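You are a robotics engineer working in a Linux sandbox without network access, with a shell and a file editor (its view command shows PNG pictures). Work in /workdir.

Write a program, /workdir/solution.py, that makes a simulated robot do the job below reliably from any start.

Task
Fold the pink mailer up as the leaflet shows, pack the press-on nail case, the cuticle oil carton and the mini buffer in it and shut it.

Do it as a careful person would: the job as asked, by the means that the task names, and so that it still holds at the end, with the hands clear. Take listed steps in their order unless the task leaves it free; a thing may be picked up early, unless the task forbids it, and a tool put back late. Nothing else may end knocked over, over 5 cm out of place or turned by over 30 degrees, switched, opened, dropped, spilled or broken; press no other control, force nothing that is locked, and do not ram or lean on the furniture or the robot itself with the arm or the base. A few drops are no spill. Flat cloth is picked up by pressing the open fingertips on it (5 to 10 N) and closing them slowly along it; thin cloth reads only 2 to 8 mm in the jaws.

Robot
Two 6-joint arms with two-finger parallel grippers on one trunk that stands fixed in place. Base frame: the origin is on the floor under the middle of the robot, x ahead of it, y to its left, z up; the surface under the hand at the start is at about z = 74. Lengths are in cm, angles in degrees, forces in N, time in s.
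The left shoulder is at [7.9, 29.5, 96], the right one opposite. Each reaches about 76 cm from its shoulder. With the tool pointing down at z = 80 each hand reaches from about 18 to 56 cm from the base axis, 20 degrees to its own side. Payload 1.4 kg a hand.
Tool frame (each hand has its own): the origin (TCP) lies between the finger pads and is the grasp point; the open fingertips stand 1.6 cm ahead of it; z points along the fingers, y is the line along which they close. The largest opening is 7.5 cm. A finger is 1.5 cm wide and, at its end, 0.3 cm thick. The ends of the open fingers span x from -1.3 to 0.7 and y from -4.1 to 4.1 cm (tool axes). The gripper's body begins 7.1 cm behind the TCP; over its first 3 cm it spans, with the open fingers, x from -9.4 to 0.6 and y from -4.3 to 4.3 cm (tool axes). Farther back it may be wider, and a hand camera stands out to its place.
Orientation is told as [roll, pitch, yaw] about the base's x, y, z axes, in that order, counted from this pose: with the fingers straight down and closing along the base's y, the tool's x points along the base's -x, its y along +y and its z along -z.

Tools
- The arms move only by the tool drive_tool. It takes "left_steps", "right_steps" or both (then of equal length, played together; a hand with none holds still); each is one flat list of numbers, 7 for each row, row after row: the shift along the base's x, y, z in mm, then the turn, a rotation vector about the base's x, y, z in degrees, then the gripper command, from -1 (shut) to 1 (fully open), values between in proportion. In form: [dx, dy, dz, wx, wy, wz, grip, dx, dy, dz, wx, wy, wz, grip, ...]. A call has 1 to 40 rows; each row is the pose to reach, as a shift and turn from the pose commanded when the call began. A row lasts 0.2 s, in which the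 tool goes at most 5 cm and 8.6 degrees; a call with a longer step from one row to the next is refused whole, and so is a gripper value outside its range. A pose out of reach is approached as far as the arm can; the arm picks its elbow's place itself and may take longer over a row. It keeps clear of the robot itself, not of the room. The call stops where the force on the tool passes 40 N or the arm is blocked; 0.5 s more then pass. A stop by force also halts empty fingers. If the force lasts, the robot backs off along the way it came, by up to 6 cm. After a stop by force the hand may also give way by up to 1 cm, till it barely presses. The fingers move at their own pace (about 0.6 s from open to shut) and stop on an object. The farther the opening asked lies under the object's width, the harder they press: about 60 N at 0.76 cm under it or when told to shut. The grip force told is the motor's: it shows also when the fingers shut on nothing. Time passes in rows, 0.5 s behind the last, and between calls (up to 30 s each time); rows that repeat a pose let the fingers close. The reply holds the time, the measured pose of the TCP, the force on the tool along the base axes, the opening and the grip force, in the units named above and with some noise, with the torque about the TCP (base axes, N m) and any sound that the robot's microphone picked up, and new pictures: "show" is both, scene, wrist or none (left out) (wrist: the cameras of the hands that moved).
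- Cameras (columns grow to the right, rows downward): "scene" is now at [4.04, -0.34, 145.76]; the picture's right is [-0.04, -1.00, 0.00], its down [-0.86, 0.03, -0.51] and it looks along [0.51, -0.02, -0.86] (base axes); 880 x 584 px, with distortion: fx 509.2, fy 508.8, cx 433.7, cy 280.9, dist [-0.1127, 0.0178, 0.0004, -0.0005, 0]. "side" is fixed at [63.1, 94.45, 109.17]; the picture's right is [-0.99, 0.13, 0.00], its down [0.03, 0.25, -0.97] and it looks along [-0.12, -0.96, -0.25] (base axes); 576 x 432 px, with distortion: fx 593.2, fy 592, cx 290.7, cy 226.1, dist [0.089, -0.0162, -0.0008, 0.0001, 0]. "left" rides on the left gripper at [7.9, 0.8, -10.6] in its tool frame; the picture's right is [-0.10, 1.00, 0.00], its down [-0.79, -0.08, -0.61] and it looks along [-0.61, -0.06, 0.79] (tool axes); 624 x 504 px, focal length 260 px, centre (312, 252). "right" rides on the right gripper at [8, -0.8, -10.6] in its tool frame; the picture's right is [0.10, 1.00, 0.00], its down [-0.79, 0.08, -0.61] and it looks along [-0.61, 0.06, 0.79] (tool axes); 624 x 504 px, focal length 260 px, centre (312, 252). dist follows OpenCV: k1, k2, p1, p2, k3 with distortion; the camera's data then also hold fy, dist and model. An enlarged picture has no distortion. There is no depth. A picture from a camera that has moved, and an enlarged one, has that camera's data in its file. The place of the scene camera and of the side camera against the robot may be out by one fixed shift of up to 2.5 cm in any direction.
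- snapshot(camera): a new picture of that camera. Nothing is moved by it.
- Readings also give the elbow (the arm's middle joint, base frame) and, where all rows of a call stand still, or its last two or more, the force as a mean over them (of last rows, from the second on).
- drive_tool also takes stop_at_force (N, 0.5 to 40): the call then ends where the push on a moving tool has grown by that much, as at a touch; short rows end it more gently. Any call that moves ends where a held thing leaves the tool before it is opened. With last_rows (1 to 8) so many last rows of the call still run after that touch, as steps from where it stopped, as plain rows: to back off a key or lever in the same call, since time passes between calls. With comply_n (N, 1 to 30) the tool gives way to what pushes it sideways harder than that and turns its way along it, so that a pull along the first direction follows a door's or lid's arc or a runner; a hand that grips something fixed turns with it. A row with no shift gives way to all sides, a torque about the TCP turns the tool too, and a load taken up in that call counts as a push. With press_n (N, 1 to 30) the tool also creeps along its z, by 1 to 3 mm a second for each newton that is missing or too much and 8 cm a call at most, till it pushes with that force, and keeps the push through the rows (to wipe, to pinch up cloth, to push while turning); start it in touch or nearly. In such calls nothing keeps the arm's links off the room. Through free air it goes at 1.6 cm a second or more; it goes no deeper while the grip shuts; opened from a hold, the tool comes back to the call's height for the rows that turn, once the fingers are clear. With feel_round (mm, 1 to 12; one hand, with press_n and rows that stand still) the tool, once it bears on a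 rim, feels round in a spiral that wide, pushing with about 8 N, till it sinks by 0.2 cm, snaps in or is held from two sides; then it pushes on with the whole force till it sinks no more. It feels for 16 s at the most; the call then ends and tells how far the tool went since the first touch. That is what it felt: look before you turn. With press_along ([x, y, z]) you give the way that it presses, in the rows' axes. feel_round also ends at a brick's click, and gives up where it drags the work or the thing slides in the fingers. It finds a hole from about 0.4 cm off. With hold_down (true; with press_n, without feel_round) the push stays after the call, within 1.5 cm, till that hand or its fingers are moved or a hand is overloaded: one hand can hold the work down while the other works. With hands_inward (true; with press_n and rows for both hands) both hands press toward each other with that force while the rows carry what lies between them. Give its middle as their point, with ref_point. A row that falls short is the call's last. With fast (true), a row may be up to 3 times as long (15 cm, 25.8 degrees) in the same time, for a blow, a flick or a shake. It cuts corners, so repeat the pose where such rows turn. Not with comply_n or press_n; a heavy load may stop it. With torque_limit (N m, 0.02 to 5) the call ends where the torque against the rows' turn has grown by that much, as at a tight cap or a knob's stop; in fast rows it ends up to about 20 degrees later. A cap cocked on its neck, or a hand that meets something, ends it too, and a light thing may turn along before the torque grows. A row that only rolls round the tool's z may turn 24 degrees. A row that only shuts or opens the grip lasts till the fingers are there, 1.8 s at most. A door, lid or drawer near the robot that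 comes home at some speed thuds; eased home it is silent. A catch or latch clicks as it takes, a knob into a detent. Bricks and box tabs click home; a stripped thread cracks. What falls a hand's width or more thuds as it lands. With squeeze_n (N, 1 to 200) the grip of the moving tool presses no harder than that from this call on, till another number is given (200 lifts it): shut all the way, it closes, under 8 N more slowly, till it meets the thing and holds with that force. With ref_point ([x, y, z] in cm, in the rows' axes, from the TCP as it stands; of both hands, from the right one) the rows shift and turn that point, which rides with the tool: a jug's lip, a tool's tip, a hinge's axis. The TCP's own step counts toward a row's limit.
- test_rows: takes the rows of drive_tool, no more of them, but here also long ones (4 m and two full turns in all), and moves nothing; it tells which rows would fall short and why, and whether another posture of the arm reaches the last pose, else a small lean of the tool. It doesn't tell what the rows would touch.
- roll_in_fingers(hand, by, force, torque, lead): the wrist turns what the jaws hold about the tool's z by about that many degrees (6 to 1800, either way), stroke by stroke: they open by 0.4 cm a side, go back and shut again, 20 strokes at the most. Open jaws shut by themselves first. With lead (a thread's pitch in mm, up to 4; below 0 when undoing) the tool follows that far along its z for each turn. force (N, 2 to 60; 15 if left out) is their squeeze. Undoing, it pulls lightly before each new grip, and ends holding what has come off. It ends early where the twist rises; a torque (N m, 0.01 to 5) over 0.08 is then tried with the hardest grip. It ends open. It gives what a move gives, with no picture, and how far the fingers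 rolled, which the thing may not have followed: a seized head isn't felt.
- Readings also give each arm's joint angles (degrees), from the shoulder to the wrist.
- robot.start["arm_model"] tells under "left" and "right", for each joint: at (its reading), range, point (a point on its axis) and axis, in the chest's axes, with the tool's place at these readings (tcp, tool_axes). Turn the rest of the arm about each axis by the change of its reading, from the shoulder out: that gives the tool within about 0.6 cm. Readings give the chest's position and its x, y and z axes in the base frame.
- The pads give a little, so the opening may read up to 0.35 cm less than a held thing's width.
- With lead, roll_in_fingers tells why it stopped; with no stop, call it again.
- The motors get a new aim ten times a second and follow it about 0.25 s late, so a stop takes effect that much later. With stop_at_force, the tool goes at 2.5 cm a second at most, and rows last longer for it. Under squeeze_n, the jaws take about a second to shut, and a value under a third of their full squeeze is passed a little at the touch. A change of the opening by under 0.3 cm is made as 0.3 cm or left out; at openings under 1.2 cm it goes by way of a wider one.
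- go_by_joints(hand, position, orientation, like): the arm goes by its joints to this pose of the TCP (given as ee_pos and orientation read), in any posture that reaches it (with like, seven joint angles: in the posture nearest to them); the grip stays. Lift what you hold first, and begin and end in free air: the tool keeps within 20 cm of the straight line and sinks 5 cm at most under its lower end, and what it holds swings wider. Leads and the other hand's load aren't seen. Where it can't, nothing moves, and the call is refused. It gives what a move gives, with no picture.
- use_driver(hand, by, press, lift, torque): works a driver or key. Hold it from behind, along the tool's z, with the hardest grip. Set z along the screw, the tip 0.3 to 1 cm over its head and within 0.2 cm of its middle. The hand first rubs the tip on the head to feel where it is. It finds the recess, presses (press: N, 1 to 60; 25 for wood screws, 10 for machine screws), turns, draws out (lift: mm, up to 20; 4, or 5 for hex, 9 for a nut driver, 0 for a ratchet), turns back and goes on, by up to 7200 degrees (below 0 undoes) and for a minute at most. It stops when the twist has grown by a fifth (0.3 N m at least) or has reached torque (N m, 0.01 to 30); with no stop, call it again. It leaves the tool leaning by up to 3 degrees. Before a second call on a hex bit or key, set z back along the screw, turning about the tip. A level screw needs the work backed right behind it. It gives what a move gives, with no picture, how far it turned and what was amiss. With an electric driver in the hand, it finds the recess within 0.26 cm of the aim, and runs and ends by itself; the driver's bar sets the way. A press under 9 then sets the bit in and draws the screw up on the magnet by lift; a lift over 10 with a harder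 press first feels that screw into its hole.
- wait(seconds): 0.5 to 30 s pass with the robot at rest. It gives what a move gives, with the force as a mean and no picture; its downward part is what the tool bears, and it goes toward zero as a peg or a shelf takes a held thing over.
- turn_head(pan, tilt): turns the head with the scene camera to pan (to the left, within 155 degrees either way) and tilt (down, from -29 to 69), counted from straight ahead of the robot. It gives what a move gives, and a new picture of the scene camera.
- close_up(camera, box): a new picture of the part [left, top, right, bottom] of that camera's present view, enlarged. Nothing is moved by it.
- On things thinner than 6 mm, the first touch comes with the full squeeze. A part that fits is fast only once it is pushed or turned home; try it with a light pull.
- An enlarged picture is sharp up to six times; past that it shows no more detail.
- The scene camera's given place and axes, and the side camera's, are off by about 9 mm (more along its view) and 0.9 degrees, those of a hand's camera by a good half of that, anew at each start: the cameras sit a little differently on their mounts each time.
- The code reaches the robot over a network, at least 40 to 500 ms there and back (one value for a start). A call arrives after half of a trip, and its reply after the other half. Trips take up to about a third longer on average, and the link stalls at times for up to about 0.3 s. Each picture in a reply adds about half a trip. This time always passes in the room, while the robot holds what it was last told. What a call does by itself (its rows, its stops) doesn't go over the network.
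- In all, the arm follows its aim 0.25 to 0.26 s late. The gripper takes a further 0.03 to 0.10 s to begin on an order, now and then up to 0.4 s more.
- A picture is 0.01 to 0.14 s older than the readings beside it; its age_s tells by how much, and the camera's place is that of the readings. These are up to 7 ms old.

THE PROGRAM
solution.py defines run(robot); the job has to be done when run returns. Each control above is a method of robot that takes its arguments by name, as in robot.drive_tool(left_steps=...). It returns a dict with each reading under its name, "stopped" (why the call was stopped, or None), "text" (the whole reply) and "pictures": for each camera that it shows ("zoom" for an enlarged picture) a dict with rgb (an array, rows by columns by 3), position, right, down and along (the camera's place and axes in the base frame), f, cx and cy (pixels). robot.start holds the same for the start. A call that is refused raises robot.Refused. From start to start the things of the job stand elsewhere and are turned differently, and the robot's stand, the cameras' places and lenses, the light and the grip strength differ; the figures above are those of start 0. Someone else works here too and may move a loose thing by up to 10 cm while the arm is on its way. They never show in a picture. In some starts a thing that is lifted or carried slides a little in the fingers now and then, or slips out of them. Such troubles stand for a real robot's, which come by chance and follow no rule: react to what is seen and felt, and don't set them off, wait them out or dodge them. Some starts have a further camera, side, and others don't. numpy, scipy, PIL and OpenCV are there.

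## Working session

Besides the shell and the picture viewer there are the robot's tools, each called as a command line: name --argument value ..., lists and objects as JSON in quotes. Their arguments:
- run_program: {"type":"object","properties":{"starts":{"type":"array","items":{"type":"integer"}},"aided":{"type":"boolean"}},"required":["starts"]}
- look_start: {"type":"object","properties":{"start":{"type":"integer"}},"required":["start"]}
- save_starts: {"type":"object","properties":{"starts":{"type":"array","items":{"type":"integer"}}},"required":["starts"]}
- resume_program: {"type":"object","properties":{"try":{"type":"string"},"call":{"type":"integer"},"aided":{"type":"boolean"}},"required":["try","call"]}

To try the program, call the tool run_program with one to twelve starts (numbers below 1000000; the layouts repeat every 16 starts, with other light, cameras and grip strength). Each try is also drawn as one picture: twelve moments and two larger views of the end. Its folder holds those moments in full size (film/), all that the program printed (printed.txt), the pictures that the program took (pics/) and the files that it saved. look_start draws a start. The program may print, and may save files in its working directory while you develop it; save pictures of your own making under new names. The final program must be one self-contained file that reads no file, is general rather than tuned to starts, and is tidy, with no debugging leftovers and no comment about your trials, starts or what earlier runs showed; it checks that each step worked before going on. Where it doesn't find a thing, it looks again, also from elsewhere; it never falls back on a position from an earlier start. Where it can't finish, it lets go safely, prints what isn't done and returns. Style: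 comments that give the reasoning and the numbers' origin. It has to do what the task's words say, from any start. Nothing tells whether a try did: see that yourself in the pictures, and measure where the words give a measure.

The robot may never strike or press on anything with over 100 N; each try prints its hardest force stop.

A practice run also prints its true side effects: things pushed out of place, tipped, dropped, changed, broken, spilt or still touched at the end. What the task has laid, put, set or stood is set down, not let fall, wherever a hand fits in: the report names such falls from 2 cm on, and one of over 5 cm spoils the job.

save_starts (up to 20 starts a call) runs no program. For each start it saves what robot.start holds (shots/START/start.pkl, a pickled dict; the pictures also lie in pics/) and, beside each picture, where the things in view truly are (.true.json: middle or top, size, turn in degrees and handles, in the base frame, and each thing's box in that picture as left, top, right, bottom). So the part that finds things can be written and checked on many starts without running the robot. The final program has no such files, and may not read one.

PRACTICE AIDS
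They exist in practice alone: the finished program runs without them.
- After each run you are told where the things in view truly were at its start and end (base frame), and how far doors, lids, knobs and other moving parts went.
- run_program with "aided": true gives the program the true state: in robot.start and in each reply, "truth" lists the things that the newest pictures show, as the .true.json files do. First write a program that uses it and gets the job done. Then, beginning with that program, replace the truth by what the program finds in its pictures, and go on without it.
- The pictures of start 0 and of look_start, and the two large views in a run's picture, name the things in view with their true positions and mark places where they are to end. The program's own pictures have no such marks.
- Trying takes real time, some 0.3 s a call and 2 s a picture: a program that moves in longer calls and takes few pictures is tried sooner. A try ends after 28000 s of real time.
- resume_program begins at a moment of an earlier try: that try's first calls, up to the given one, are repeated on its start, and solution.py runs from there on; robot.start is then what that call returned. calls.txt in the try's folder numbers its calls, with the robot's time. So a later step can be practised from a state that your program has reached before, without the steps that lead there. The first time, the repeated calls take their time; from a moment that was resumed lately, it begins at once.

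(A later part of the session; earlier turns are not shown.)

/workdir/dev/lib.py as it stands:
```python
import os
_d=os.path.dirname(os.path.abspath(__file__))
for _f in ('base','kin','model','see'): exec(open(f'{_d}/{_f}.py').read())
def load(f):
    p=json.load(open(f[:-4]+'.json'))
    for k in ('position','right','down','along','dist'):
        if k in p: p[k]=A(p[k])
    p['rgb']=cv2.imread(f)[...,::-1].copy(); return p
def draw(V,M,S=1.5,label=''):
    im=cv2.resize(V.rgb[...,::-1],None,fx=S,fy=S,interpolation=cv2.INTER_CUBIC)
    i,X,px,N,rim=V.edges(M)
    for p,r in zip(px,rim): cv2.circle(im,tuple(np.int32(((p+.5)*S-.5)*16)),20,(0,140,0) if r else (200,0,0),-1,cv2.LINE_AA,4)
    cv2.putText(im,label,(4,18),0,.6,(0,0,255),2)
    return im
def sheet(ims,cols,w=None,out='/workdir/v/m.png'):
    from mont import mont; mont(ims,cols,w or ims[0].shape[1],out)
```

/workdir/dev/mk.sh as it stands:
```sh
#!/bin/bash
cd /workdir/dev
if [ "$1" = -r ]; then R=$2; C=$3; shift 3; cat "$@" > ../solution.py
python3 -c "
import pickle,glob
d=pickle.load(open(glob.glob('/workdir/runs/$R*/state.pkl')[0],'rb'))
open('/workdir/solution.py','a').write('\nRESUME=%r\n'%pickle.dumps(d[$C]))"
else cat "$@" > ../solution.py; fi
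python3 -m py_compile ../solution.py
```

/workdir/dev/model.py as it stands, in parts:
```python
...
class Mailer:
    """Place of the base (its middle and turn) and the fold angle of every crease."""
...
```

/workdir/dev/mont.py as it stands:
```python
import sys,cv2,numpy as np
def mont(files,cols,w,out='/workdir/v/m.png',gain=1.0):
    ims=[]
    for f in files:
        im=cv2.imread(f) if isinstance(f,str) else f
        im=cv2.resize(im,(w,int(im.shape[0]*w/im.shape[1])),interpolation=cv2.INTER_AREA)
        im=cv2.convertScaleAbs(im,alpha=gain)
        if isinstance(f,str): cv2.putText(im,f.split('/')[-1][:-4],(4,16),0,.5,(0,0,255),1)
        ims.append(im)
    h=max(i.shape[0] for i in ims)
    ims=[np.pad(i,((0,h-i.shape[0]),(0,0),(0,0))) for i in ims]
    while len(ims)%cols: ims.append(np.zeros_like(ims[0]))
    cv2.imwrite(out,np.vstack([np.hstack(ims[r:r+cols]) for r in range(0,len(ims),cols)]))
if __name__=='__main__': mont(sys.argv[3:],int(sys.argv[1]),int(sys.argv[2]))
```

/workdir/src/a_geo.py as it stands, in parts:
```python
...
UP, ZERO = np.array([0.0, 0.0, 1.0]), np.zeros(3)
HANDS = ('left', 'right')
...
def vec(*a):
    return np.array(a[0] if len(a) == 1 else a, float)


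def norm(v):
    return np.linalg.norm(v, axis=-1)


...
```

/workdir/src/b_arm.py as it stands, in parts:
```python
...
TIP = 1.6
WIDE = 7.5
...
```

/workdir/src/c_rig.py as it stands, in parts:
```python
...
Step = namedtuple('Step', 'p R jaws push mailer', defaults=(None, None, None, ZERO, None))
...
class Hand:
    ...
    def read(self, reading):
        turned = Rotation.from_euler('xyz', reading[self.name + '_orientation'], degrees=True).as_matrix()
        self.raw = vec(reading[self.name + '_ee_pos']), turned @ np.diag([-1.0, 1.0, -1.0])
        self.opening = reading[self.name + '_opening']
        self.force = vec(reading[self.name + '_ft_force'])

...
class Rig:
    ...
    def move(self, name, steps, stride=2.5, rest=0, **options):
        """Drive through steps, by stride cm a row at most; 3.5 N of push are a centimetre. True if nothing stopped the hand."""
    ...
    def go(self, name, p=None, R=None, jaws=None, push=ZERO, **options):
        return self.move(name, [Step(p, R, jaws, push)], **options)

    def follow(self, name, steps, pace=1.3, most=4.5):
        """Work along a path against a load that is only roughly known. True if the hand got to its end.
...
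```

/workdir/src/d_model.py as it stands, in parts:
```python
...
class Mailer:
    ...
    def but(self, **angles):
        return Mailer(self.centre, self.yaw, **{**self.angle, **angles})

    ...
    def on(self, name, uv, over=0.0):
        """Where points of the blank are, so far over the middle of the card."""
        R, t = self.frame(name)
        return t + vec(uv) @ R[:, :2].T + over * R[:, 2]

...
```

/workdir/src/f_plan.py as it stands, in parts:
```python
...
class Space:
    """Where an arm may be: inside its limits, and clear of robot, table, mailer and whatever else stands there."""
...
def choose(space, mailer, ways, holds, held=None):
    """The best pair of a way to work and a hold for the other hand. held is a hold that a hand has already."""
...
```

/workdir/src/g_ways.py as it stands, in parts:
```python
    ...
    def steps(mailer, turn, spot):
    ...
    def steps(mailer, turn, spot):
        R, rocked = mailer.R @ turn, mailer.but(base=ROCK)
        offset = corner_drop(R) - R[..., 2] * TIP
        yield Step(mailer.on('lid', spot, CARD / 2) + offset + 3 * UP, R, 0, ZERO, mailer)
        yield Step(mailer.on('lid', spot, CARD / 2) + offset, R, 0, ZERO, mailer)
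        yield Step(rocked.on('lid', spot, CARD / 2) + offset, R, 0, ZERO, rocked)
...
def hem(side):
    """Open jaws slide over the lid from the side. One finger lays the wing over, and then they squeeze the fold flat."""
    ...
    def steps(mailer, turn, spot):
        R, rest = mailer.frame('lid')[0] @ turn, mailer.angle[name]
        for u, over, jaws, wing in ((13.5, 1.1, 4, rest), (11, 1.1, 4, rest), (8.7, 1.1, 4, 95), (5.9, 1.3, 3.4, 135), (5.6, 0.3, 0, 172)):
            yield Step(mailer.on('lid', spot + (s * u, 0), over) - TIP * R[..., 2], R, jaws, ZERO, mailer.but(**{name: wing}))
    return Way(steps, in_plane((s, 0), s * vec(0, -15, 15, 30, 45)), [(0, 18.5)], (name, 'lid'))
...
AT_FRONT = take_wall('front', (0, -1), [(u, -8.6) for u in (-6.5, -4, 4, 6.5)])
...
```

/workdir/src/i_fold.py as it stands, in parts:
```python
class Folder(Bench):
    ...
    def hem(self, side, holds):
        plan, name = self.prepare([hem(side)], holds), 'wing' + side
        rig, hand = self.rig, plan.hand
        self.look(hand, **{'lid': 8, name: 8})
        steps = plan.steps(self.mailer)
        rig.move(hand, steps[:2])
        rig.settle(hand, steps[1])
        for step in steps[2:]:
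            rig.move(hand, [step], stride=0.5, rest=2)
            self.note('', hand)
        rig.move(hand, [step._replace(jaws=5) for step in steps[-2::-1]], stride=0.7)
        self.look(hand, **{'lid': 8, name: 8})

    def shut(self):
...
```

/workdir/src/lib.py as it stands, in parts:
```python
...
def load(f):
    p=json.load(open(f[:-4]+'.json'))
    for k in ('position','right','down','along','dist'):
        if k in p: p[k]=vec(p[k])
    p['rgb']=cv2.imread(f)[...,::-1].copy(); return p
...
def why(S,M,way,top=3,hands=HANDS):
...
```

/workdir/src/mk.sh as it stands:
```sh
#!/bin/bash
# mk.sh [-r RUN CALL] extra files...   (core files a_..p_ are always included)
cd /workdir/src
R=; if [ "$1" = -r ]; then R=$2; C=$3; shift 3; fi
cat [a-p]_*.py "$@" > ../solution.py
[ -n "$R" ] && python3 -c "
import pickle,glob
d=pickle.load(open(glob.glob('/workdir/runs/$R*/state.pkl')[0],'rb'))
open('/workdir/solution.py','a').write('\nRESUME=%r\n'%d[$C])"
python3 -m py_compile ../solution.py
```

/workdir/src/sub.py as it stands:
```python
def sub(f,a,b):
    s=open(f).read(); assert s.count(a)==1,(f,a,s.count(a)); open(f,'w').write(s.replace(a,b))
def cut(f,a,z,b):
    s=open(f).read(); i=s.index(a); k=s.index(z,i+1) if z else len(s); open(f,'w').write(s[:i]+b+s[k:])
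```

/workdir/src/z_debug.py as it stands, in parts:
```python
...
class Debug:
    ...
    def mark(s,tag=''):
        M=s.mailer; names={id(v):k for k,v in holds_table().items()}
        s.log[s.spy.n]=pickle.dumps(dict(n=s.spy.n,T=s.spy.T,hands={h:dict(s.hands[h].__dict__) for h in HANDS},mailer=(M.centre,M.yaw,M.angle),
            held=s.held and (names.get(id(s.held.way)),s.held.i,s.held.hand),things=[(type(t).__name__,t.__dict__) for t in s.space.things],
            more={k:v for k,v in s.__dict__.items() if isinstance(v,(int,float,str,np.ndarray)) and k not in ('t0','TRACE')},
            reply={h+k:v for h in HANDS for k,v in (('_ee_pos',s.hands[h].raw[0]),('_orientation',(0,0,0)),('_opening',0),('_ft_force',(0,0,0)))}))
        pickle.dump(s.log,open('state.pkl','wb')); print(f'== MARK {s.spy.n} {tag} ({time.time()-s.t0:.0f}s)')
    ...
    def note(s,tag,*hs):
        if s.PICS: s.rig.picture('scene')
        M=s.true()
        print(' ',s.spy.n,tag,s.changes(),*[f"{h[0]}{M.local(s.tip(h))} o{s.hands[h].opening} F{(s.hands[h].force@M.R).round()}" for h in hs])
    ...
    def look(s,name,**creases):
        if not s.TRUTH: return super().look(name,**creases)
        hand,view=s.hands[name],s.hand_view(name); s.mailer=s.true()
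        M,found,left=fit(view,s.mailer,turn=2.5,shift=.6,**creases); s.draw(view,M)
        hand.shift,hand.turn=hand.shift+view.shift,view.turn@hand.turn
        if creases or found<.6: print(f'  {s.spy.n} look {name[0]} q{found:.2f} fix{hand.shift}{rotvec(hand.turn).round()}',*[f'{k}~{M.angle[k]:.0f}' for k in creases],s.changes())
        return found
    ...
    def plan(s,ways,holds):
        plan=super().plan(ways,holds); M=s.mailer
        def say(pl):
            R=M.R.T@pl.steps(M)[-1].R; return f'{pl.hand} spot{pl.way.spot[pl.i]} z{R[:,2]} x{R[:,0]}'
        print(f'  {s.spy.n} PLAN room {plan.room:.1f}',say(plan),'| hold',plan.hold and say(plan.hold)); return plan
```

View /workdir/v/m.png

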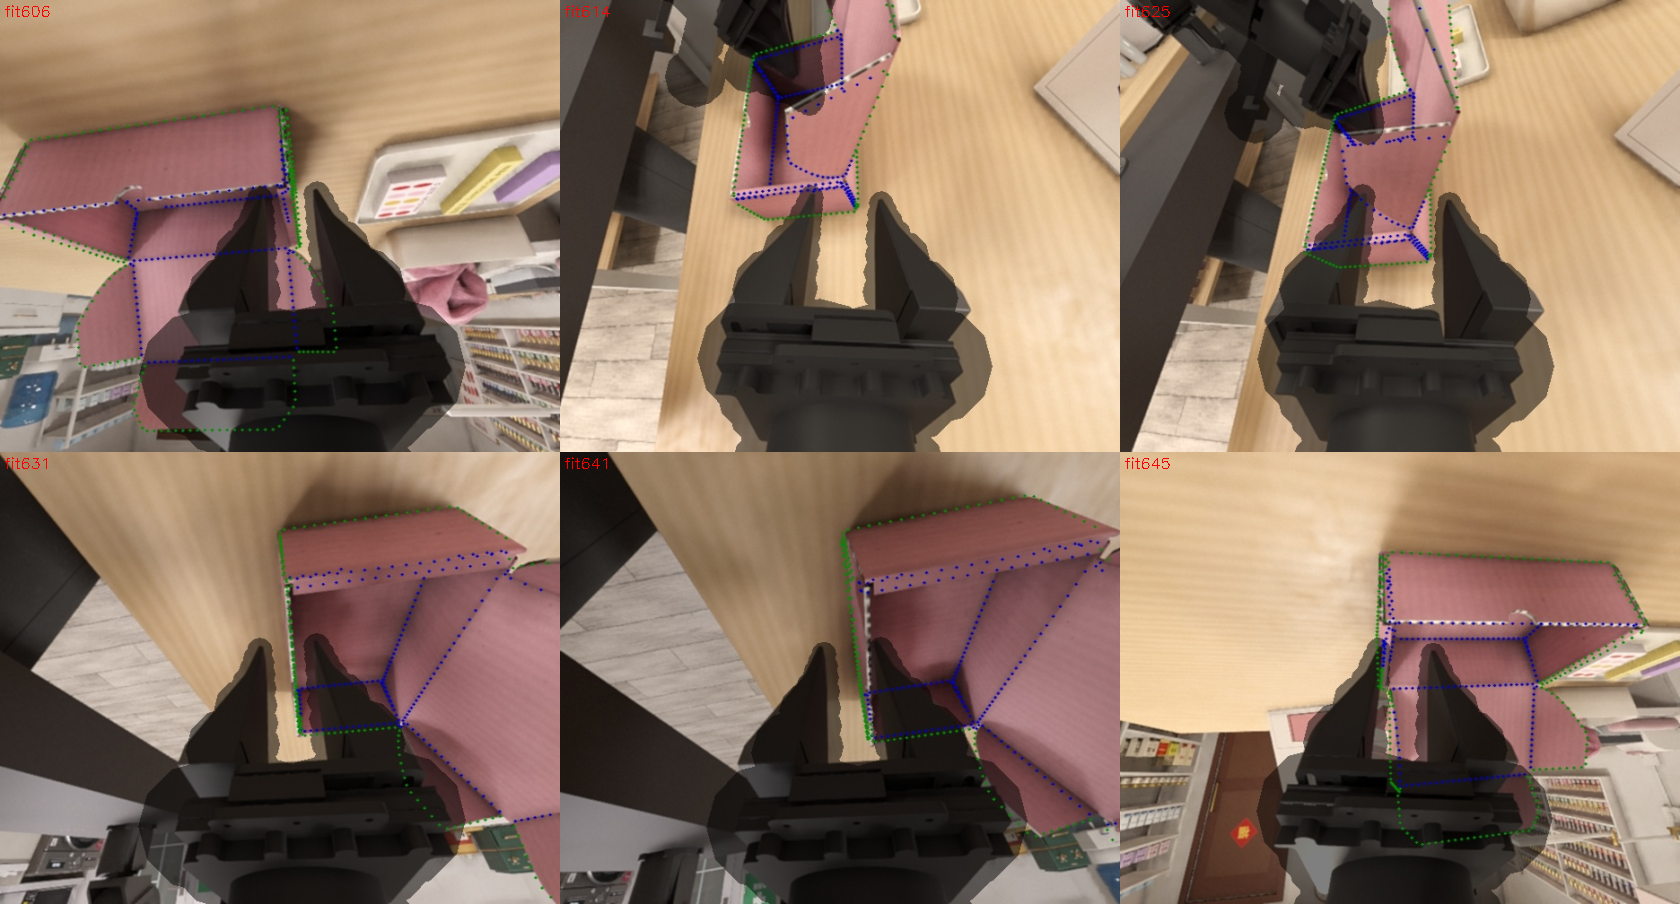

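```bash
cd /workdir/src
cat > x1.py <<'EOF'
class Job(Debug,Folder): pass
class Tray:
    def gap(s,X):
        off=np.maximum(vec(41,8,60)-X,X-vec(58,31,76.2)); return norm(np.maximum(off,0))+np.minimum(off.max(-1),0)
def run(robot):
    j=Job(robot); rig=j.rig; j.space.things=[Tray()]
    j.hem('L',[AT_FRONT]); j.mark('hemL')
    j.TRACE=True
    if j.mailer.angle['wingL']>70: j.shut()
EOF
./mk.sh -r 086 641 z_debug.py x1.py; cat > t.py <<'EOF'
from lib import *
exec(open('x1.py').read().split('\n',1)[1])
st=pickle.loads(pickle.load(open('../runs/086_start3/state.pkl','rb'))[641]); M=Mailer(*st['mailer'][:2],**st['mailer'][2]); S=Space(); S.things=[Tray()]
print(M.centre,M.yaw,M.angle); S.skew={h:st['hands'][h]['turn'] for h in HANDS}
p=choose(S,M,[hem('L')],[AT_FRONT]); print(p and p.room); why(S,M,hem('L'),3,['left'])
EOF
python3 t.py
```

```text
[ 39.1 -11.   74. ] -90.0 {'base': 0.0, 'front': 89.3, 'back': 90.2, 'lid': -28.4, 'tuck': 36.7, 'fearR': 89.5, 'bearR': 89.8, 'wingR': 93.9, 'outerR': 89.6, 'topR': 90.9, 'innerR': 88.4, 'fearL': 89.5, 'bearL': 89.5, 'wingL': 46.0, 'outerL': 89.6, 'topL': 84.7, 'innerL': 94.6}
0.15285925317074334
   l 0 z [1. 0. 0.] x [-0.  -0.5 -0.9] [ 0.  18.5] thing0 0.2@4[  8   0 -12.] J5 1.4@0 tuck 1.8@4[-4  1 -2.]
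   l 4 z [ 1.  -0.1 -0.2] x [-0.3 -0.5 -0.9] [ 0.  18.5] lid -0.2@4[-5  1 -4.] tuck -0.0@4[-4  1 -2.] wingL 0.2@4[-5  1 -4.]
   l 9 z [ 0.7 -0.3 -0.6] x [0.7 0.3 0.6] [ 0.  18.5] J6 -1.6@3 wingL 1.1@4[-0 -1 -5.] lid 1.1@4[-0 -1 -5.]
```

resume_program --try "086_start3" --call 641 --aided true

```text
start 3: the program ran to its end; ended at 1099 s after 25 calls; force stops 0; side effects: nail mailer front is still touched; picture: runs/087_start3/film.png
truly, at the start (base frame, cm): pink mailer middle [39.0, -27.4, 74.1], turned -127.0 degrees; press-on nail case middle [49.9, 13.0, 75.2], turned -179.0 degrees; pink mailer inside top [39.3, -27.7, 74.3], turned -127.0 degrees; cuticle oil carton middle [49.8, 20.2, 75.2], turned -179.0 degrees; mini buffer middle [49.7, 25.8, 75.2], turned -179.0 degrees; pink mailer left front ear middle [39.2, -12.4, 74.1], turned to -0.0 degrees (shut 90.0, open 0.0); pink mailer front wall middle [31.8, -21.9, 74.1], turned to 0.0 degrees (shut 90.0, open 0.0); pink mailer left outer wall middle [46.8, -17.1, 74.1], turned to -0.0 degrees (shut 90.0, open 0.0); pink mailer left wall top middle [49.0, -14.3, 74.1], turned to 0.0 degrees (shut 90.0, open 0.0); pink mailer right front ear middle [24.5, -31.6, 74.1], turned to -0.0 degrees (shut 90.0, open 0.0); pink mailer left inner wall middle [51.0, -11.6, 74.1], turned to 0.0 degrees (shut 90.0, open 0.0); pink mailer right outer wall middle [31.1, -37.8, 74.1], turned to -0.0 degrees (shut 90.0, open 0.0); pink mailer left back ear middle [53.4, -23.2, 74.1], turned to 0.0 degrees (shut 90.0, open 0.0); pink mailer back wall middle [46.2, -32.9, 74.1], turned to -0.0 degrees (shut 90.0, open 0.0); pink mailer right wall top middle [29.0, -40.5, 74.1], turned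 to 0.0 degrees (shut 90.0, open 0.0); pink mailer right inner wall middle [26.9, -43.3, 74.1], turned to 0.0 degrees (shut 90.0, open 0.0)
truly, at the end (base frame, cm): pink mailer middle [38.1, -11.7, 74.2], turned -89.0 degrees; press-on nail case middle [49.6, 13.7, 75.2], turned 178.0 degrees; pink mailer inside top [38.5, -11.7, 74.4], turned -89.0 degrees; cuticle oil carton middle [49.8, 20.9, 75.2], turned 178.0 degrees; mini buffer middle [49.9, 26.5, 75.2], turned 178.0 degrees; pink mailer left lid wing middle [44.1, -1.6, 86.6], turned to 58.6 degrees (shut 90.0, open 0.0); pink mailer front wall middle [32.3, -11.7, 77.4], turned to 90.9 degrees (shut 90.0, open 0.0); pink mailer right inner wall middle [38.3, -20.8, 77.5], turned to 88.5 degrees (shut 90.0, open 0.0); pink mailer right wall top middle [38.3, -21.2, 80.6], turned to 90.9 degrees (shut 90.0, open 0.0); pink mailer right outer wall middle [38.3, -21.5, 77.5], turned to 89.6 degrees (shut 90.0, open 0.0); pink mailer left wall top middle [38.1, -2.1, 80.5], turned to 84.7 degrees (shut 90.0, open 0.0); pink mailer left back ear middle [41.3, -2.1, 77.1], turned to 89.5 degrees (shut 90.0, open 0.0); pink mailer left outer wall middle [38.1, -1.8, 77.4], turned to 89.6 degrees (shut 90.0, open 0.0); pink mailer left inner wall middle [38.1, -2.5, 77.5], turned to 94.6 degrees (shut 90.0, open 0.0); pink mailer back wall middle [44.0, -11.6, 77.4], turned to 90.9 degrees (shut 90.0, open 0.0); pink mailer right lid wing middle [43.9, -20.1, 86.8], turned to 93.8 degrees (shut 90.0, open 0.0)
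truly, parts that move: pink mailer left front ear turns from 90 (shut) to 0 (open) degrees: -0 at the start, -0 to 89.9 on the way, 89.5 at the end; pink mailer front wall turns from 90 (shut) to 0 (open) degrees: 0 at the start, 0 to 91.1 on the way, 90.9 at the end; pink mailer left outer wall turns from 90 (shut) to 0 (open) degrees: -0 at the start, -0 to 90.4 on the way, 89.6 at the end; pink mailer left wall top turns from 90 (shut) to 0 (open) degrees: 0 at the start, 0 to 87.1 on the way, 84.7 at the end; pink mailer right front ear turns from 90 (shut) to 0 (open) degrees: -0 at the start, -0 to 89.5 on the way, 89.5 at the end; pink mailer left inner wall turns from 90 (shut) to 0 (open) degrees: 0 at the start, 0 to 94.7 on the way, 94.6 at the end; pink mailer right outer wall turns from 90 (shut) to 0 (open) degrees: -0 at the start, -0 to 89.6 on the way, 89.6 at the end; pink mailer left back ear turns from 90 (shut) to 0 (open) degrees: 0 at the start, 0 to 89.9 on the way, 89.5 at the end
  641 PLAN room 0.2 left spot[ 0.  18.5] z[1. 0. 0.] x[-0.  -0.5 -0.9] | hold right spot[ 6.5 -8.6] z[ 0.  0. -1.] x[1. 0. 0.]
  651 pinched [ 38.7 -11. ]-90  r[ 6.7 -5.9  2.9] o0.23 F[ 1.  2. -0.]
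  652 held [ 38.7 -11. ]-90  r[ 6.7 -5.9  2.9] o0.23 F[ 1.  2. -0.]
  652 route left room 0.5
  655 look l q0.94 fix[-0.1 -0.2 -0.1][-1. -2.  0.] lid~-32 wingL~48 [ 38.7 -11. ]-89 
  660  [ 38.6 -11. ]-89 wingL=82 l[-9.4  9.6 10.9] o3.99 F[-1.  4. -4.]
  662  [ 38.6 -11.5]-92 wingL=100 l[-8.5  9.1 10.9] o3.38 F[-9. -7.  4.]
  664  [ 38.4 -12. ]-93 front=91 lid=-32 wingL=93 l[-8.7  8.7 11.3] o0.0 F[-7. -7.  4.]
  666 look l q0.97 fix[-0.6 -0.2 -0.3][-1. -2.  0.] lid~-25 wingL~64 [ 38.1 -11.7]-89 wingL=59
== MARK 666 hemL (100s)
```

```bash
cd /workdir/src; cat > e.py <<'EOF'
from sub import *
sub('i_fold.py',"""        for step in steps[2:]:
            rig.move(hand, [step], stride=0.5, rest=2)
            self.note('', hand)
""","""        rig.follow(hand, steps[1:3], pace=2.4, most=3)
        self.look(hand, **{'lid': 8, name: 8})
        rig.follow(hand, plan.steps(self.mailer)[2:4], pace=1.5, most=3)
        rig.go(hand, jaws=0, rest=3)
        self.note('squeezed', hand)
""")
sub('g_ways.py',"""            yield Step(mailer.on('lid', spot + (s * u, 0), over) - TIP * R[..., 2], R, jaws, ZERO, mailer.but(**{name: wing}))""",
"""            yield Step(mailer.on('lid', spot + (s * u, 0), over) - TIP * R[..., 2], R, jaws, -5 * s * mailer.u * (u < 9 and jaws > 0), mailer.but(**{name: wing}))""")
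EOF
python3 e.py; ./mk.sh -r 087 666 z_debug.py x1.py
```

```text
(no output)
```

resume_program --try "087_start3" --call 666 --aided true

```text
start 3: the program ran to its end; ended at 1119 s after 14 calls; force stops 0; side effects: nail mailer front is still touched; picture: runs/088_start3/film.png
truly, at the start (base frame, cm): pink mailer middle [39.0, -27.4, 74.1], turned -127.0 degrees; press-on nail case middle [49.9, 13.0, 75.2], turned -179.0 degrees; pink mailer inside top [39.3, -27.7, 74.3], turned -127.0 degrees; cuticle oil carton middle [49.8, 20.2, 75.2], turned -179.0 degrees; mini buffer middle [49.7, 25.8, 75.2], turned -179.0 degrees; pink mailer left front ear middle [39.2, -12.4, 74.1], turned to -0.0 degrees (shut 90.0, open 0.0); pink mailer front wall middle [31.8, -21.9, 74.1], turned to 0.0 degrees (shut 90.0, open 0.0); pink mailer left outer wall middle [46.8, -17.1, 74.1], turned to -0.0 degrees (shut 90.0, open 0.0); pink mailer left wall top middle [49.0, -14.3, 74.1], turned to 0.0 degrees (shut 90.0, open 0.0); pink mailer right front ear middle [24.5, -31.6, 74.1], turned to -0.0 degrees (shut 90.0, open 0.0); pink mailer left inner wall middle [51.0, -11.6, 74.1], turned to 0.0 degrees (shut 90.0, open 0.0); pink mailer right outer wall middle [31.1, -37.8, 74.1], turned to -0.0 degrees (shut 90.0, open 0.0); pink mailer left back ear middle [53.4, -23.2, 74.1], turned to 0.0 degrees (shut 90.0, open 0.0); pink mailer back wall middle [46.2, -32.9, 74.1], turned to -0.0 degrees (shut 90.0, open 0.0); pink mailer right wall top middle [29.0, -40.5, 74.1], turned to 0.0 degrees (shut 90.0, open 0.0); pink mailer right inner wall middle [26.9, -43.3, 74.1], turned to 0.0 degrees (shut 90.0, open 0.0)
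truly, at the end (base frame, cm): pink mailer middle [38.0, -12.2, 74.3], turned -90.0 degrees; press-on nail case middle [49.6, 13.7, 75.2], turned 178.0 degrees; pink mailer inside top [38.4, -12.2, 74.4], turned -90.0 degrees; cuticle oil carton middle [49.8, 20.9, 75.2], turned 178.0 degrees; mini buffer middle [49.9, 26.5, 75.2], turned 178.0 degrees; pink mailer left lid wing middle [44.1, -2.3, 86.7], turned to 60.1 degrees (shut 90.0, open 0.0); pink mailer front wall middle [32.2, -12.2, 77.5], turned to 90.7 degrees (shut 90.0, open 0.0); pink mailer right inner wall middle [38.0, -21.3, 77.4], turned to 88.5 degrees (shut 90.0, open 0.0); pink mailer right wall top middle [38.1, -21.7, 80.5], turned to 90.9 degrees (shut 90.0, open 0.0); pink mailer right outer wall middle [38.0, -22.0, 77.4], turned to 89.6 degrees (shut 90.0, open 0.0); pink mailer left wall top middle [38.0, -2.7, 80.7], turned to 84.7 degrees (shut 90.0, open 0.0); pink mailer left back ear middle [41.2, -2.7, 77.3], turned to 89.5 degrees (shut 90.0, open 0.0); pink mailer left outer wall middle [38.0, -2.3, 77.5], turned to 89.6 degrees (shut 90.0, open 0.0); pink mailer left inner wall middle [38.0, -3.0, 77.6], turned to 94.6 degrees (shut 90.0, open 0.0); pink mailer back wall middle [43.9, -12.2, 77.4], turned to 90.5 degrees (shut 90.0, open 0.0); pink mailer left front ear middle [34.8, -2.7, 77.4], turned to 89.5 degrees (shut 90.0, open 0.0)
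truly, parts that move: pink mailer left front ear turns from 90 (shut) to 0 (open) degrees: -0 at the start, -0 to 89.5 on the way, 89.5 at the end; pink mailer front wall turns from 90 (shut) to 0 (open) degrees: 0 at the start, 0 to 91.2 on the way, 90.7 at the end; pink mailer left outer wall turns from 90 (shut) to 0 (open) degrees: -0 at the start, -0 to 89.6 on the way, 89.6 at the end; pink mailer left wall top turns from 90 (shut) to 0 (open) degrees: 0 at the start, 0 to 84.7 on the way, 84.7 at the end; pink mailer right front ear turns from 90 (shut) to 0 (open) degrees: -0 at the start, -0 to -0 on the way, -0 at the end; pink mailer left inner wall turns from 90 (shut) to 0 (open) degrees: 0 at the start, 0 to 94.6 on the way, 94.6 at the end; pink mailer right outer wall turns from 90 (shut) to 0 (open) degrees: -0 at the start, -0 to 89.6 on the way, 89.6 at the end; pink mailer left back ear turns from 90 (shut) to 0 (open) degrees: 0 at the start, 0 to 89.5 on the way, 89.5 at the end
  666 PLAN room 0.3 left spot[ 0.  18.5] z[ 1. -0.  0.] x[-0.  -0.5 -0.9] | hold right spot[ 6.5 -8.6] z[ 0. -0. -1.] x[ 1. -0.  0.]
  666 route left room 0.3
  668 look l q1.00 fix[-0.5 -0.   0.1][-0. -3.  0.] lid~-24 wingL~61 [ 38.2 -11.7]-89 lid=-21
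  673 look l q0.98 fix[-0.6 -0.1  0.3][-0. -5. -0.] lid~-24 wingL~96 [ 38.2 -11.7]-90 TILT 1 lid=-24 wingL=92
  678 squeezed [ 38.2 -13.5]-96 TILT 1 wingL=102 l[-8.7  7.2 12.3] o0.0 F[-7. -3.  0.]
  680 look l q1.00 fix[-0.8 -0.3 -0.1][-1. -5. -0.] lid~-21 wingL~66 [ 38.  -12.2]-90 TILT 1 lid=-21 wingL=60
== MARK 680 hemL (63s)
```

```bash
cd /workdir; ls runs/088_start3/pics/*.png; python3 dev/mont.py 3 624 $(ls runs/088_start3/pics/*left.png)
```

```text
runs/088_start3/pics/735_left.png
runs/088_start3/pics/738_left.png
runs/088_start3/pics/743_left.png
runs/088_start3/pics/748_scene.png
runs/088_start3/pics/750_left.png
```

View /workdir/v/m.png

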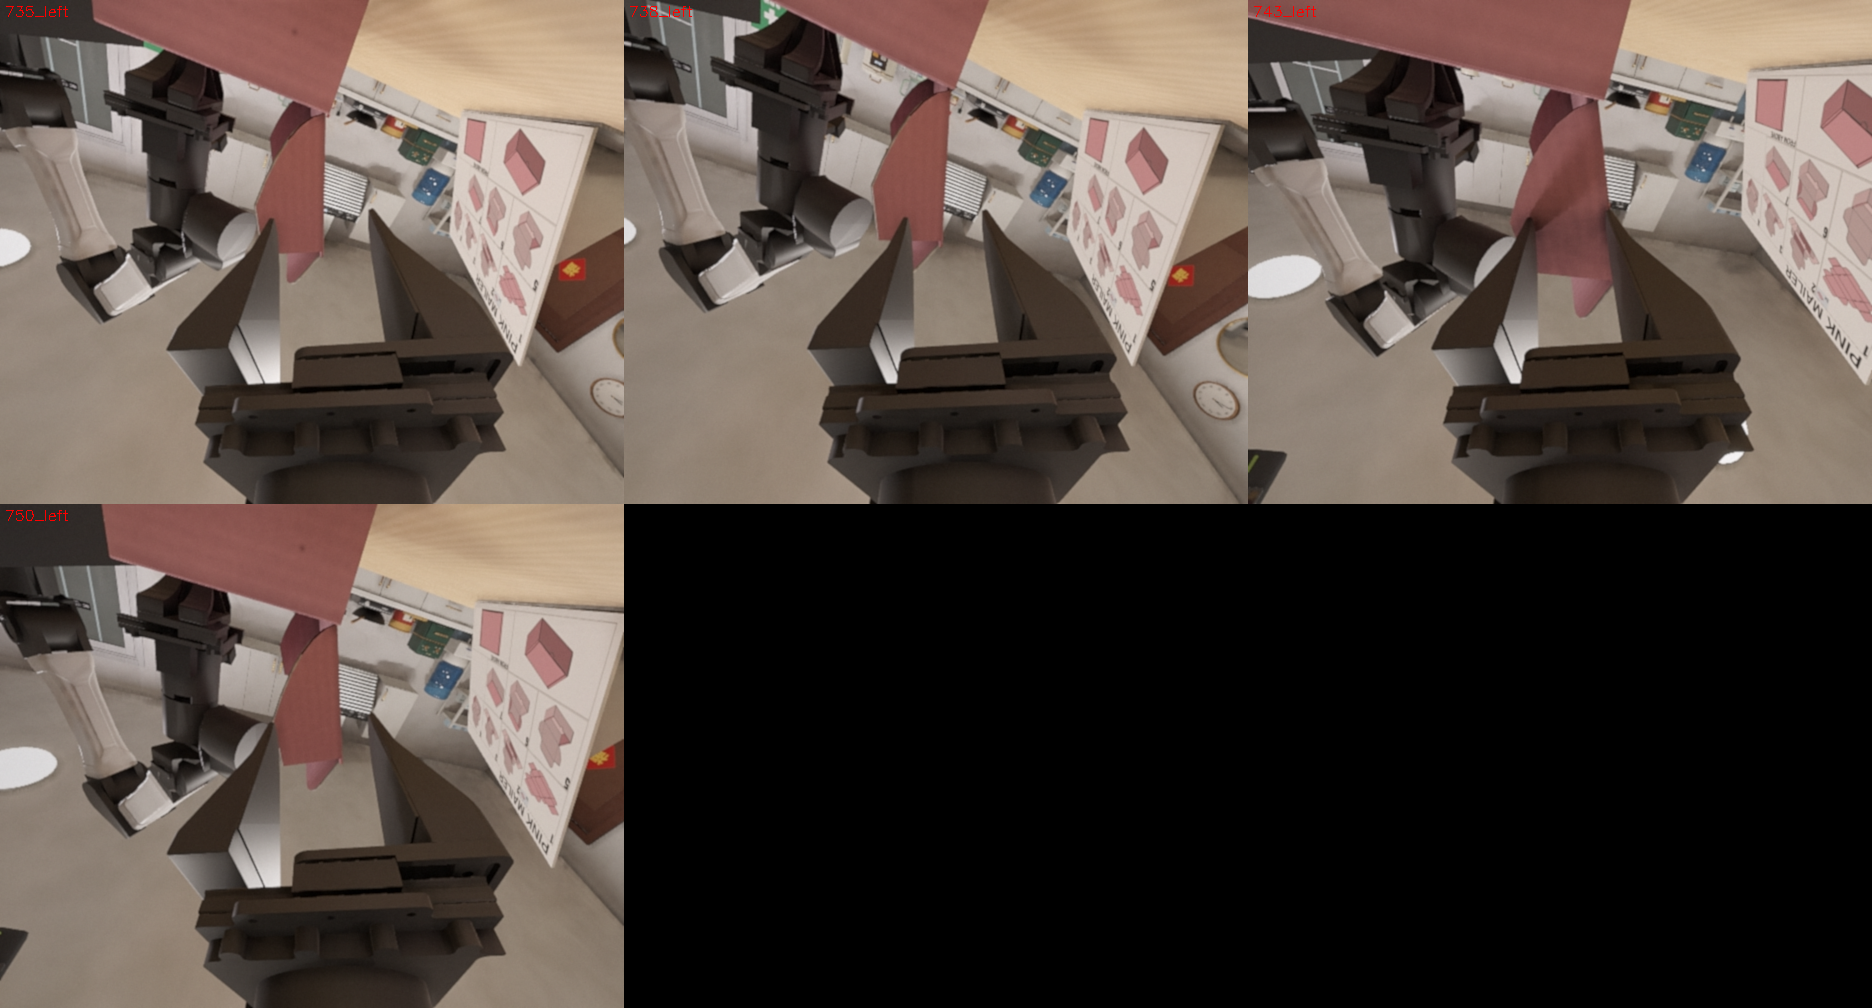

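```bash
cd /workdir/src; cat > e.py <<'EOF'
from sub import *
sub('g_ways.py',"((13.5, 1.1, 4, rest), (11, 1.1, 4, rest), (8.7, 1.1, 4, 95), (5.9, 1.3, 3.4, 135), (5.6, 0.3, 0, 172))","((13.5, 0.5, 5, rest), (11, 0.5, 5, rest), (7.7, 0.5, 5, 112), (7, 1.2, 3.6, 122), (5.7, 1.2, 3.2, 137), (5.6, 0.3, 0, 172))")
sub('i_fold.py',"""        rig.follow(hand, steps[1:3], pace=2.4, most=3)
        self.look(hand, **{'lid': 8, name: 8})
        rig.follow(hand, plan.steps(self.mailer)[2:4], pace=1.5, most=3)
""","""        rig.follow(hand, steps[1:-1], pace=1.5, most=3)
""")
EOF
python3 e.py; ./mk.sh -r 087 666 z_debug.py x1.py
```

```text
(no output)
```

resume_program --try "087_start3" --call 666 --aided true

```text
start 3: the program ran to its end; ended at 1179 s after 47 calls; force stops 0; side effects: nail mailer is still touched; nail mailer front is still touched; picture: runs/089_start3/film.png
truly, at the start (base frame, cm): pink mailer middle [39.0, -27.4, 74.1], turned -127.0 degrees; press-on nail case middle [49.9, 13.0, 75.2], turned -179.0 degrees; pink mailer inside top [39.3, -27.7, 74.3], turned -127.0 degrees; cuticle oil carton middle [49.8, 20.2, 75.2], turned -179.0 degrees; mini buffer middle [49.7, 25.8, 75.2], turned -179.0 degrees; pink mailer left front ear middle [39.2, -12.4, 74.1], turned to -0.0 degrees (shut 90.0, open 0.0); pink mailer front wall middle [31.8, -21.9, 74.1], turned to 0.0 degrees (shut 90.0, open 0.0); pink mailer left outer wall middle [46.8, -17.1, 74.1], turned to -0.0 degrees (shut 90.0, open 0.0); pink mailer left wall top middle [49.0, -14.3, 74.1], turned to 0.0 degrees (shut 90.0, open 0.0); pink mailer right front ear middle [24.5, -31.6, 74.1], turned to -0.0 degrees (shut 90.0, open 0.0); pink mailer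 left inner wall middle [51.0, -11.6, 74.1], turned to 0.0 degrees (shut 90.0, open 0.0); pink mailer right outer wall middle [31.1, -37.8, 74.1], turned to -0.0 degrees (shut 90.0, open 0.0); pink mailer left back ear middle [53.4, -23.2, 74.1], turned to 0.0 degrees (shut 90.0, open 0.0); pink mailer back wall middle [46.2, -32.9, 74.1], turned to -0.0 degrees (shut 90.0, open 0.0); pink mailer right wall top middle [29.0, -40.5, 74.1], turned to 0.0 degrees (shut 90.0, open 0.0); pink mailer right inner wall middle [26.9, -43.3, 74.1], turned to 0.0 degrees (shut 90.0, open 0.0)
truly, at the end (base frame, cm): pink mailer middle [24.6, -14.2, 82.4], turned -63.0 degrees; press-on nail case middle [49.6, 13.7, 75.2], turned 178.0 degrees; pink mailer inside top [24.5, -14.2, 82.0], turned -63.0 degrees; cuticle oil carton middle [49.8, 20.9, 75.2], turned 178.0 degrees; mini buffer middle [49.9, 26.5, 75.2], turned 178.0 degrees; pink mailer left lid wing middle [28.3, -3.2, 76.4], turned to 105.9 degrees (shut 90.0, open 0.0); pink mailer left wall top middle [25.1, -3.3, 79.2], turned to 84.7 degrees (shut 90.0, open 0.0); pink mailer front wall middle [29.6, -11.6, 85.8], turned to 91.2 degrees (shut 90.0, open 0.0); pink mailer left outer wall middle [22.5, -4.2, 80.8], turned to 89.8 degrees (shut 90.0, open 0.0); pink mailer left inner wall middle [22.9, -4.8, 80.7], turned to 94.6 degrees (shut 90.0, open 0.0); pink mailer right inner wall middle [31.2, -21.0, 80.8], turned to 88.6 degrees (shut 90.0, open 0.0); pink mailer right outer wall middle [31.5, -21.7, 80.8], turned to 89.9 degrees (shut 90.0, open 0.0); pink mailer right wall top middle [33.8, -20.1, 79.2], turned to 90.7 degrees (shut 90.0, open 0.0); pink mailer back wall middle [24.4, -14.3, 75.8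], turned to 91.2 degrees (shut 90.0, open 0.0); pink mailer right lid wing middle [35.9, -18.0, 76.5], turned to 93.3 degrees (shut 90.0, open 0.0); pink mailer lid middle [31.9, -10.4, 74.2], turned to 29.1 degrees (shut 90.0, open 0.0)
truly, parts that move: pink mailer left front ear turns from 90 (shut) to 0 (open) degrees: -0 at the start, -0 to -0 on the way, -0 at the end; pink mailer front wall turns from 90 (shut) to 0 (open) degrees: 0 at the start, 0 to 91.2 on the way, 91.2 at the end; pink mailer left outer wall turns from 90 (shut) to 0 (open) degrees: -0 at the start, -0 to 89.8 on the way, 89.8 at the end; pink mailer left wall top turns from 90 (shut) to 0 (open) degrees: 0 at the start, 0 to 84.7 on the way, 84.7 at the end; pink mailer right front ear turns from 90 (shut) to 0 (open) degrees: -0 at the start, -0 to 89.5 on the way, 89.5 at the end; pink mailer left inner wall turns from 90 (shut) to 0 (open) degrees: 0 at the start, 0 to 94.6 on the way, 94.6 at the end; pink mailer right outer wall turns from 90 (shut) to 0 (open) degrees: -0 at the start, -0 to 89.9 on the way, 89.9 at the end; pink mailer left back ear turns from 90 (shut) to 0 (open) degrees: 0 at the start, 0 to 89.5 on the way, 89.5 at the end
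  666 PLAN room 0.3 left spot[ 0.  18.5] z[ 1. -0.  0.] x[-0.  -0.5 -0.9] | hold right spot[ 6.5 -8.6] z[ 0. -0. -1.] x[ 1. -0.  0.]
  666 route left room 0.3
  668 look l q1.00 fix[-0.4 -0.1 -0. ][-1. -2.  1.] lid~-25 wingL~62 [ 38.2 -11.7]-89 
  677 squeezed [ 38.2 -11.2]-89 TILT 1 lid=-28 wingL=172 l[-5.9  8.7 11.7] o0.68 F[-1.  0. -0.]
  679 look l q0.67 fix[-0.9 -0.2  0.1][-2. -5.  1.] lid~-30 wingL~110 [39.1 -7.4]-81 front=88 back=88 lid=-30 wingL=112
== MARK 679 hemL (64s)
  679 PLAN room 2.5 right spot[3. 0.] z[-0.3  0.  -1. ] x[ 1.   0.  -0.3] | hold left spot[-9.5  0. ] z[ 0.6  0.  -0.8] x[-0. -1.  0.]
   >> 681 stopped in row 3 (left hand): the held thing left the tool; the commanded pose is now the measured one
  683 route left room -0.2
  685 look l q0.08 fix[-1.2 -0.3  0.1][-3. -3. -1.] [ 31.3 -12.3]-72 TILT 90 lid=10 wingL=172
   >> 688 left hand out of reach, approached as far as the arm can: row 2 (row 2: the arm would meet the robot's body; short by 1.1 cm and 2.0 degrees)
  691 look r q0.17 fix[-0.5  1.  -0.4][ 4. -3.  0.] lid~-3 tuck~43 [ 21.8 -16. ]-63 TILT 90 lid=5
== MARK 691 over (149s)
    li13/4 tu72/36 T90 l-0.4 F2,3,3
    li29/4 tu86/36 T90 l-0.8 F0,3,3
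    li29/4 tu86/36 T90 l-1.2 F-0,-0,2
    li29/4 tu86/36 T90 l-0.6 F-2,0,3
    li45/4 tu97/36 T90 l-0.1 F-3,-1,3
    li45/4 tu97/36 T90 l0.4 F-3,0,3
    li58/6 tu104/36 T92 l0.8 F1,-0,7
    li58/21 tu104/36 T108 l1.7 F-2,1,9
    li66/33 tu103/36 T120 l2.1 F-2,2,9
    li66/35 tu103/36 T122 l3.0 F2,4,8
  713 tucked [ 24.6 -14.2]-63 TILT 121 front=91 back=91 lid=29 wingL=115 r[2.8 0.3 7.4] o7.49 F[2. 4. 8.]
== MARK 713 tucked (198s)
```

```bash
cd /workdir/src; cat > e.py <<'EOF'
from sub import *
sub('g_ways.py',"(5.6, 0.3, 0, 172))","(5.6, 0.3, 0, 172), (6, 2.7, WIDE, 96), (12, 2.7, WIDE, 96))")
sub('g_ways.py',"(u < 9 and jaws > 0)","(u < 9 and 0 < jaws < WIDE)")
sub('i_fold.py',"""steps[1:-1], pace=1.5, most=3)
""","""steps[1:-3], pace=1.5, most=3)
""")
sub('i_fold.py',"""        rig.move(hand, [step._replace(jaws=5) for step in steps[-2::-1]], stride=0.7)
""","""        # The wing springs up between the fingers and would wedge in jaws that are not wide open.
        rig.move(hand, steps[-2:-1], stride=0.8, rest=2)
        rig.move(hand, steps[-1:])
""")
EOF
python3 e.py; ./mk.sh -r 087 666 z_debug.py x1.py
```

```text
(no output)
```

resume_program --try "087_start3" --call 666 --aided true

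```text
start 3: the program ran to its end; ended at 1180 s after 53 calls; force stops 0; side effects: nail mailer lid is still touched; picture: runs/090_start3/film.png
truly, at the start (base frame, cm): pink mailer middle [39.0, -27.4, 74.1], turned -127.0 degrees; press-on nail case middle [49.9, 13.0, 75.2], turned -179.0 degrees; pink mailer inside top [39.3, -27.7, 74.3], turned -127.0 degrees; cuticle oil carton middle [49.8, 20.2, 75.2], turned -179.0 degrees; mini buffer middle [49.7, 25.8, 75.2], turned -179.0 degrees; pink mailer left front ear middle [39.2, -12.4, 74.1], turned to -0.0 degrees (shut 90.0, open 0.0); pink mailer front wall middle [31.8, -21.9, 74.1], turned to 0.0 degrees (shut 90.0, open 0.0); pink mailer left outer wall middle [46.8, -17.1, 74.1], turned to -0.0 degrees (shut 90.0, open 0.0); pink mailer left wall top middle [49.0, -14.3, 74.1], turned to 0.0 degrees (shut 90.0, open 0.0); pink mailer right front ear middle [24.5, -31.6, 74.1], turned to -0.0 degrees (shut 90.0, open 0.0); pink mailer left inner wall middle [51.0, -11.6, 74.1], turned to 0.0 degrees (shut 90.0, open 0.0); pink mailer right outer wall middle [31.1, -37.8, 74.1], turned to -0.0 degrees (shut 90.0, open 0.0); pink mailer left back ear middle [53.4, -23.2, 74.1], turned to 0.0 degrees (shut 90.0, open 0.0); pink mailer back wall middle [46.2, -32.9, 74.1], turned to -0.0 degrees (shut 90.0, open 0.0); pink mailer right wall top middle [29.0, -40.5, 74.1], turned to 0.0 degrees (shut 90.0, open 0.0); pink mailer right inner wall middle [26.9, -43.3, 74.1], turned to 0.0 degrees (shut 90.0, open 0.0)
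truly, at the end (base frame, cm): pink mailer middle [40.7, -11.5, 79.0], turned -89.0 degrees; press-on nail case middle [49.6, 13.7, 75.2], turned 178.0 degrees; pink mailer inside top [41.0, -11.5, 78.7], turned -89.0 degrees; cuticle oil carton middle [49.8, 20.9, 75.2], turned 178.0 degrees; mini buffer middle [49.9, 26.5, 75.2], turned 178.0 degrees; pink mailer tuck flap middle [41.1, -11.5, 88.7], turned to 22.6 degrees (shut 90.0, open 0.0); pink mailer front wall middle [40.0, -11.5, 85.6], turned to 91.2 degrees (shut 90.0, open 0.0); pink mailer right front ear middle [41.5, -21.0, 83.3], turned to 89.5 degrees (shut 90.0, open 0.0); pink mailer lid middle [46.3, -11.4, 82.2], turned to 91.0 degrees (shut 90.0, open 0.0); pink mailer right lid wing middle [44.5, -20.0, 81.0], turned to 93.7 degrees (shut 90.0, open 0.0); pink mailer right inner wall middle [43.5, -20.6, 80.8], turned to 88.5 degrees (shut 90.0, open 0.0); pink mailer right wall top middle [46.1, -21.0, 82.5], turned to 90.9 degrees (shut 90.0, open 0.0); pink mailer right outer wall middle [43.5, -21.3, 80.7], turned to 89.6 degrees (shut 90.0, open 0.0); pink mailer left outer wall middle [43.1, -1.6, 80.7], turned to 89.6 degrees (shut 90.0, open 0.0); pink mailer left inner wall middle [43.2, -2.3, 80.8], turned to 94.6 degrees (shut 90.0, open 0.0); pink mailer left lid wing middle [44.2, -2.8, 81.0], turned to 91.3 degrees (shut 90.0, open 0.0)
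truly, parts that move: pink mailer left front ear turns from 90 (shut) to 0 (open) degrees: -0 at the start, -0 to 89.5 on the way, 89.5 at the end; pink mailer front wall turns from 90 (shut) to 0 (open) degrees: 0 at the start, 0 to 91.2 on the way, 91.2 at the end; pink mailer left outer wall turns from 90 (shut) to 0 (open) degrees: -0 at the start, -0 to 89.6 on the way, 89.6 at the end; pink mailer left wall top turns from 90 (shut) to 0 (open) degrees: 0 at the start, 0 to 84.7 on the way, 84.7 at the end; pink mailer right front ear turns from 90 (shut) to 0 (open) degrees: -0 at the start, -0 to 89.5 on the way, 89.5 at the end; pink mailer left inner wall turns from 90 (shut) to 0 (open) degrees: 0 at the start, 0 to 94.6 on the way, 94.6 at the end; pink mailer right outer wall turns from 90 (shut) to 0 (open) degrees: -0 at the start, -0 to 89.6 on the way, 89.6 at the end; pink mailer left back ear turns from 90 (shut) to 0 (open) degrees: 0 at the start, 0 to 89.5 on the way, 89.5 at the end
  666 PLAN room 0.3 left spot[ 0.  18.5] z[ 1. -0.  0.] x[-0.  -0.5 -0.9] | hold right spot[ 6.5 -8.6] z[ 0. -0. -1.] x[ 1. -0.  0.]
  666 route left room 0.3
  668 look l q1.00 fix[-0.4 -0.1  0. ][-1. -2.  1.] lid~-25 wingL~62 [ 38.2 -11.7]-89 
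  677 squeezed [ 37.9 -11.3]-88 TILT 2 wingL=172 l[-5.7  9.  11.8] o0.57 F[-1. -0.  0.]
  680 look l q0.97 fix[-0.6 -0.2 -0.6][-3. -5. -0.] lid~-30 wingL~96 [ 38.  -11.4]-89 TILT 2 lid=-30 wingL=92
== MARK 680 hemL (66s)
  680 PLAN room 2.4 right spot[3. 0.] z[ 0.  0. -1.] x[ 1. -0.  0.] | hold left spot[-9.5  0. ] z[ 0.6  0.  -0.8] x[-0. -1.  0.]
  684 route left room 0.3
  693 look r q0.82 fix[-0.3  0.7  0.3][ 4. -3.  0.] lid~-32 tuck~40 [ 38.2 -11.7]-89 
== MARK 693 over (111s)
    li11/-30 tu72/36  l-0.8 F-4,9,2
    li11/-28 tu72/37  l-1.0 F-3,6,1
    li11/-20 tu72/40  l-1.2 F-3,7,1
    li11/-12 tu72/40  l-1.2 F-3,7,2
    li11/-4 tu72/42  l-1.3 F-3,7,2
    li27/4 tu86/42  l-0.8 F-3,6,2
    li27/16 tu86/40  l-1.1 F1,1,4
    li27/16 tu86/40  l0.4 F-0,-3,8
    li43/66 tu97/40 T27 l-0.4 F-1,-0,6
    li43/88 tu97/37 T45 l0.2 F2,-6,4
    li43/89 tu97/28 T51 l2.0 F1,-1,12
    li56/91 tu104/23 T56 l2.7 F2,2,12
  719 tucked [ 40.7 -11.5]-89 TILT 56 lid=91 tuck=23 r[ 2.6 -3.1 10.8] o6.23 F[ 2.  2. 12.]
== MARK 719 tucked (161s)
```

```bash
cd /workdir; python3 dev/mont.py 4 470 runs/090_start3/fit686.jpg runs/090_start3/fit693.jpg $(ls runs/090_start3/pics/*right.png | tail -10 | head -8); ls runs/090_start3/*.jpg
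```

```text
runs/090_start3/fit668.jpg
runs/090_start3/fit680.jpg
runs/090_start3/fit687.jpg
runs/090_start3/fit693.jpg[ WARN:0@0.007] global loadsave.cpp:275 findDecoder imread_('runs/090_start3/fit686.jpg'): can't open/read file: check file path/integrity
Traceback (most recent call last):
  File "/workdir/dev/mont.py", line 14, in <module>
    if __name__=='__main__': mont(sys.argv[3:],int(sys.argv[1]),int(sys.argv[2]))
                             ~~~~^^^^^^^^^^^^^^^^^^^^^^^^^^^^^^^^^^^^^^^^^^^^^^^^
  File "/workdir/dev/mont.py", line 6, in mont
    im=cv2.resize(im,(w,int(im.shape[0]*w/im.shape[1])),interpolation=cv2.INTER_AREA)
                            ^^^^^^^^
AttributeError: 'NoneType' object has no attribute 'shape'
```

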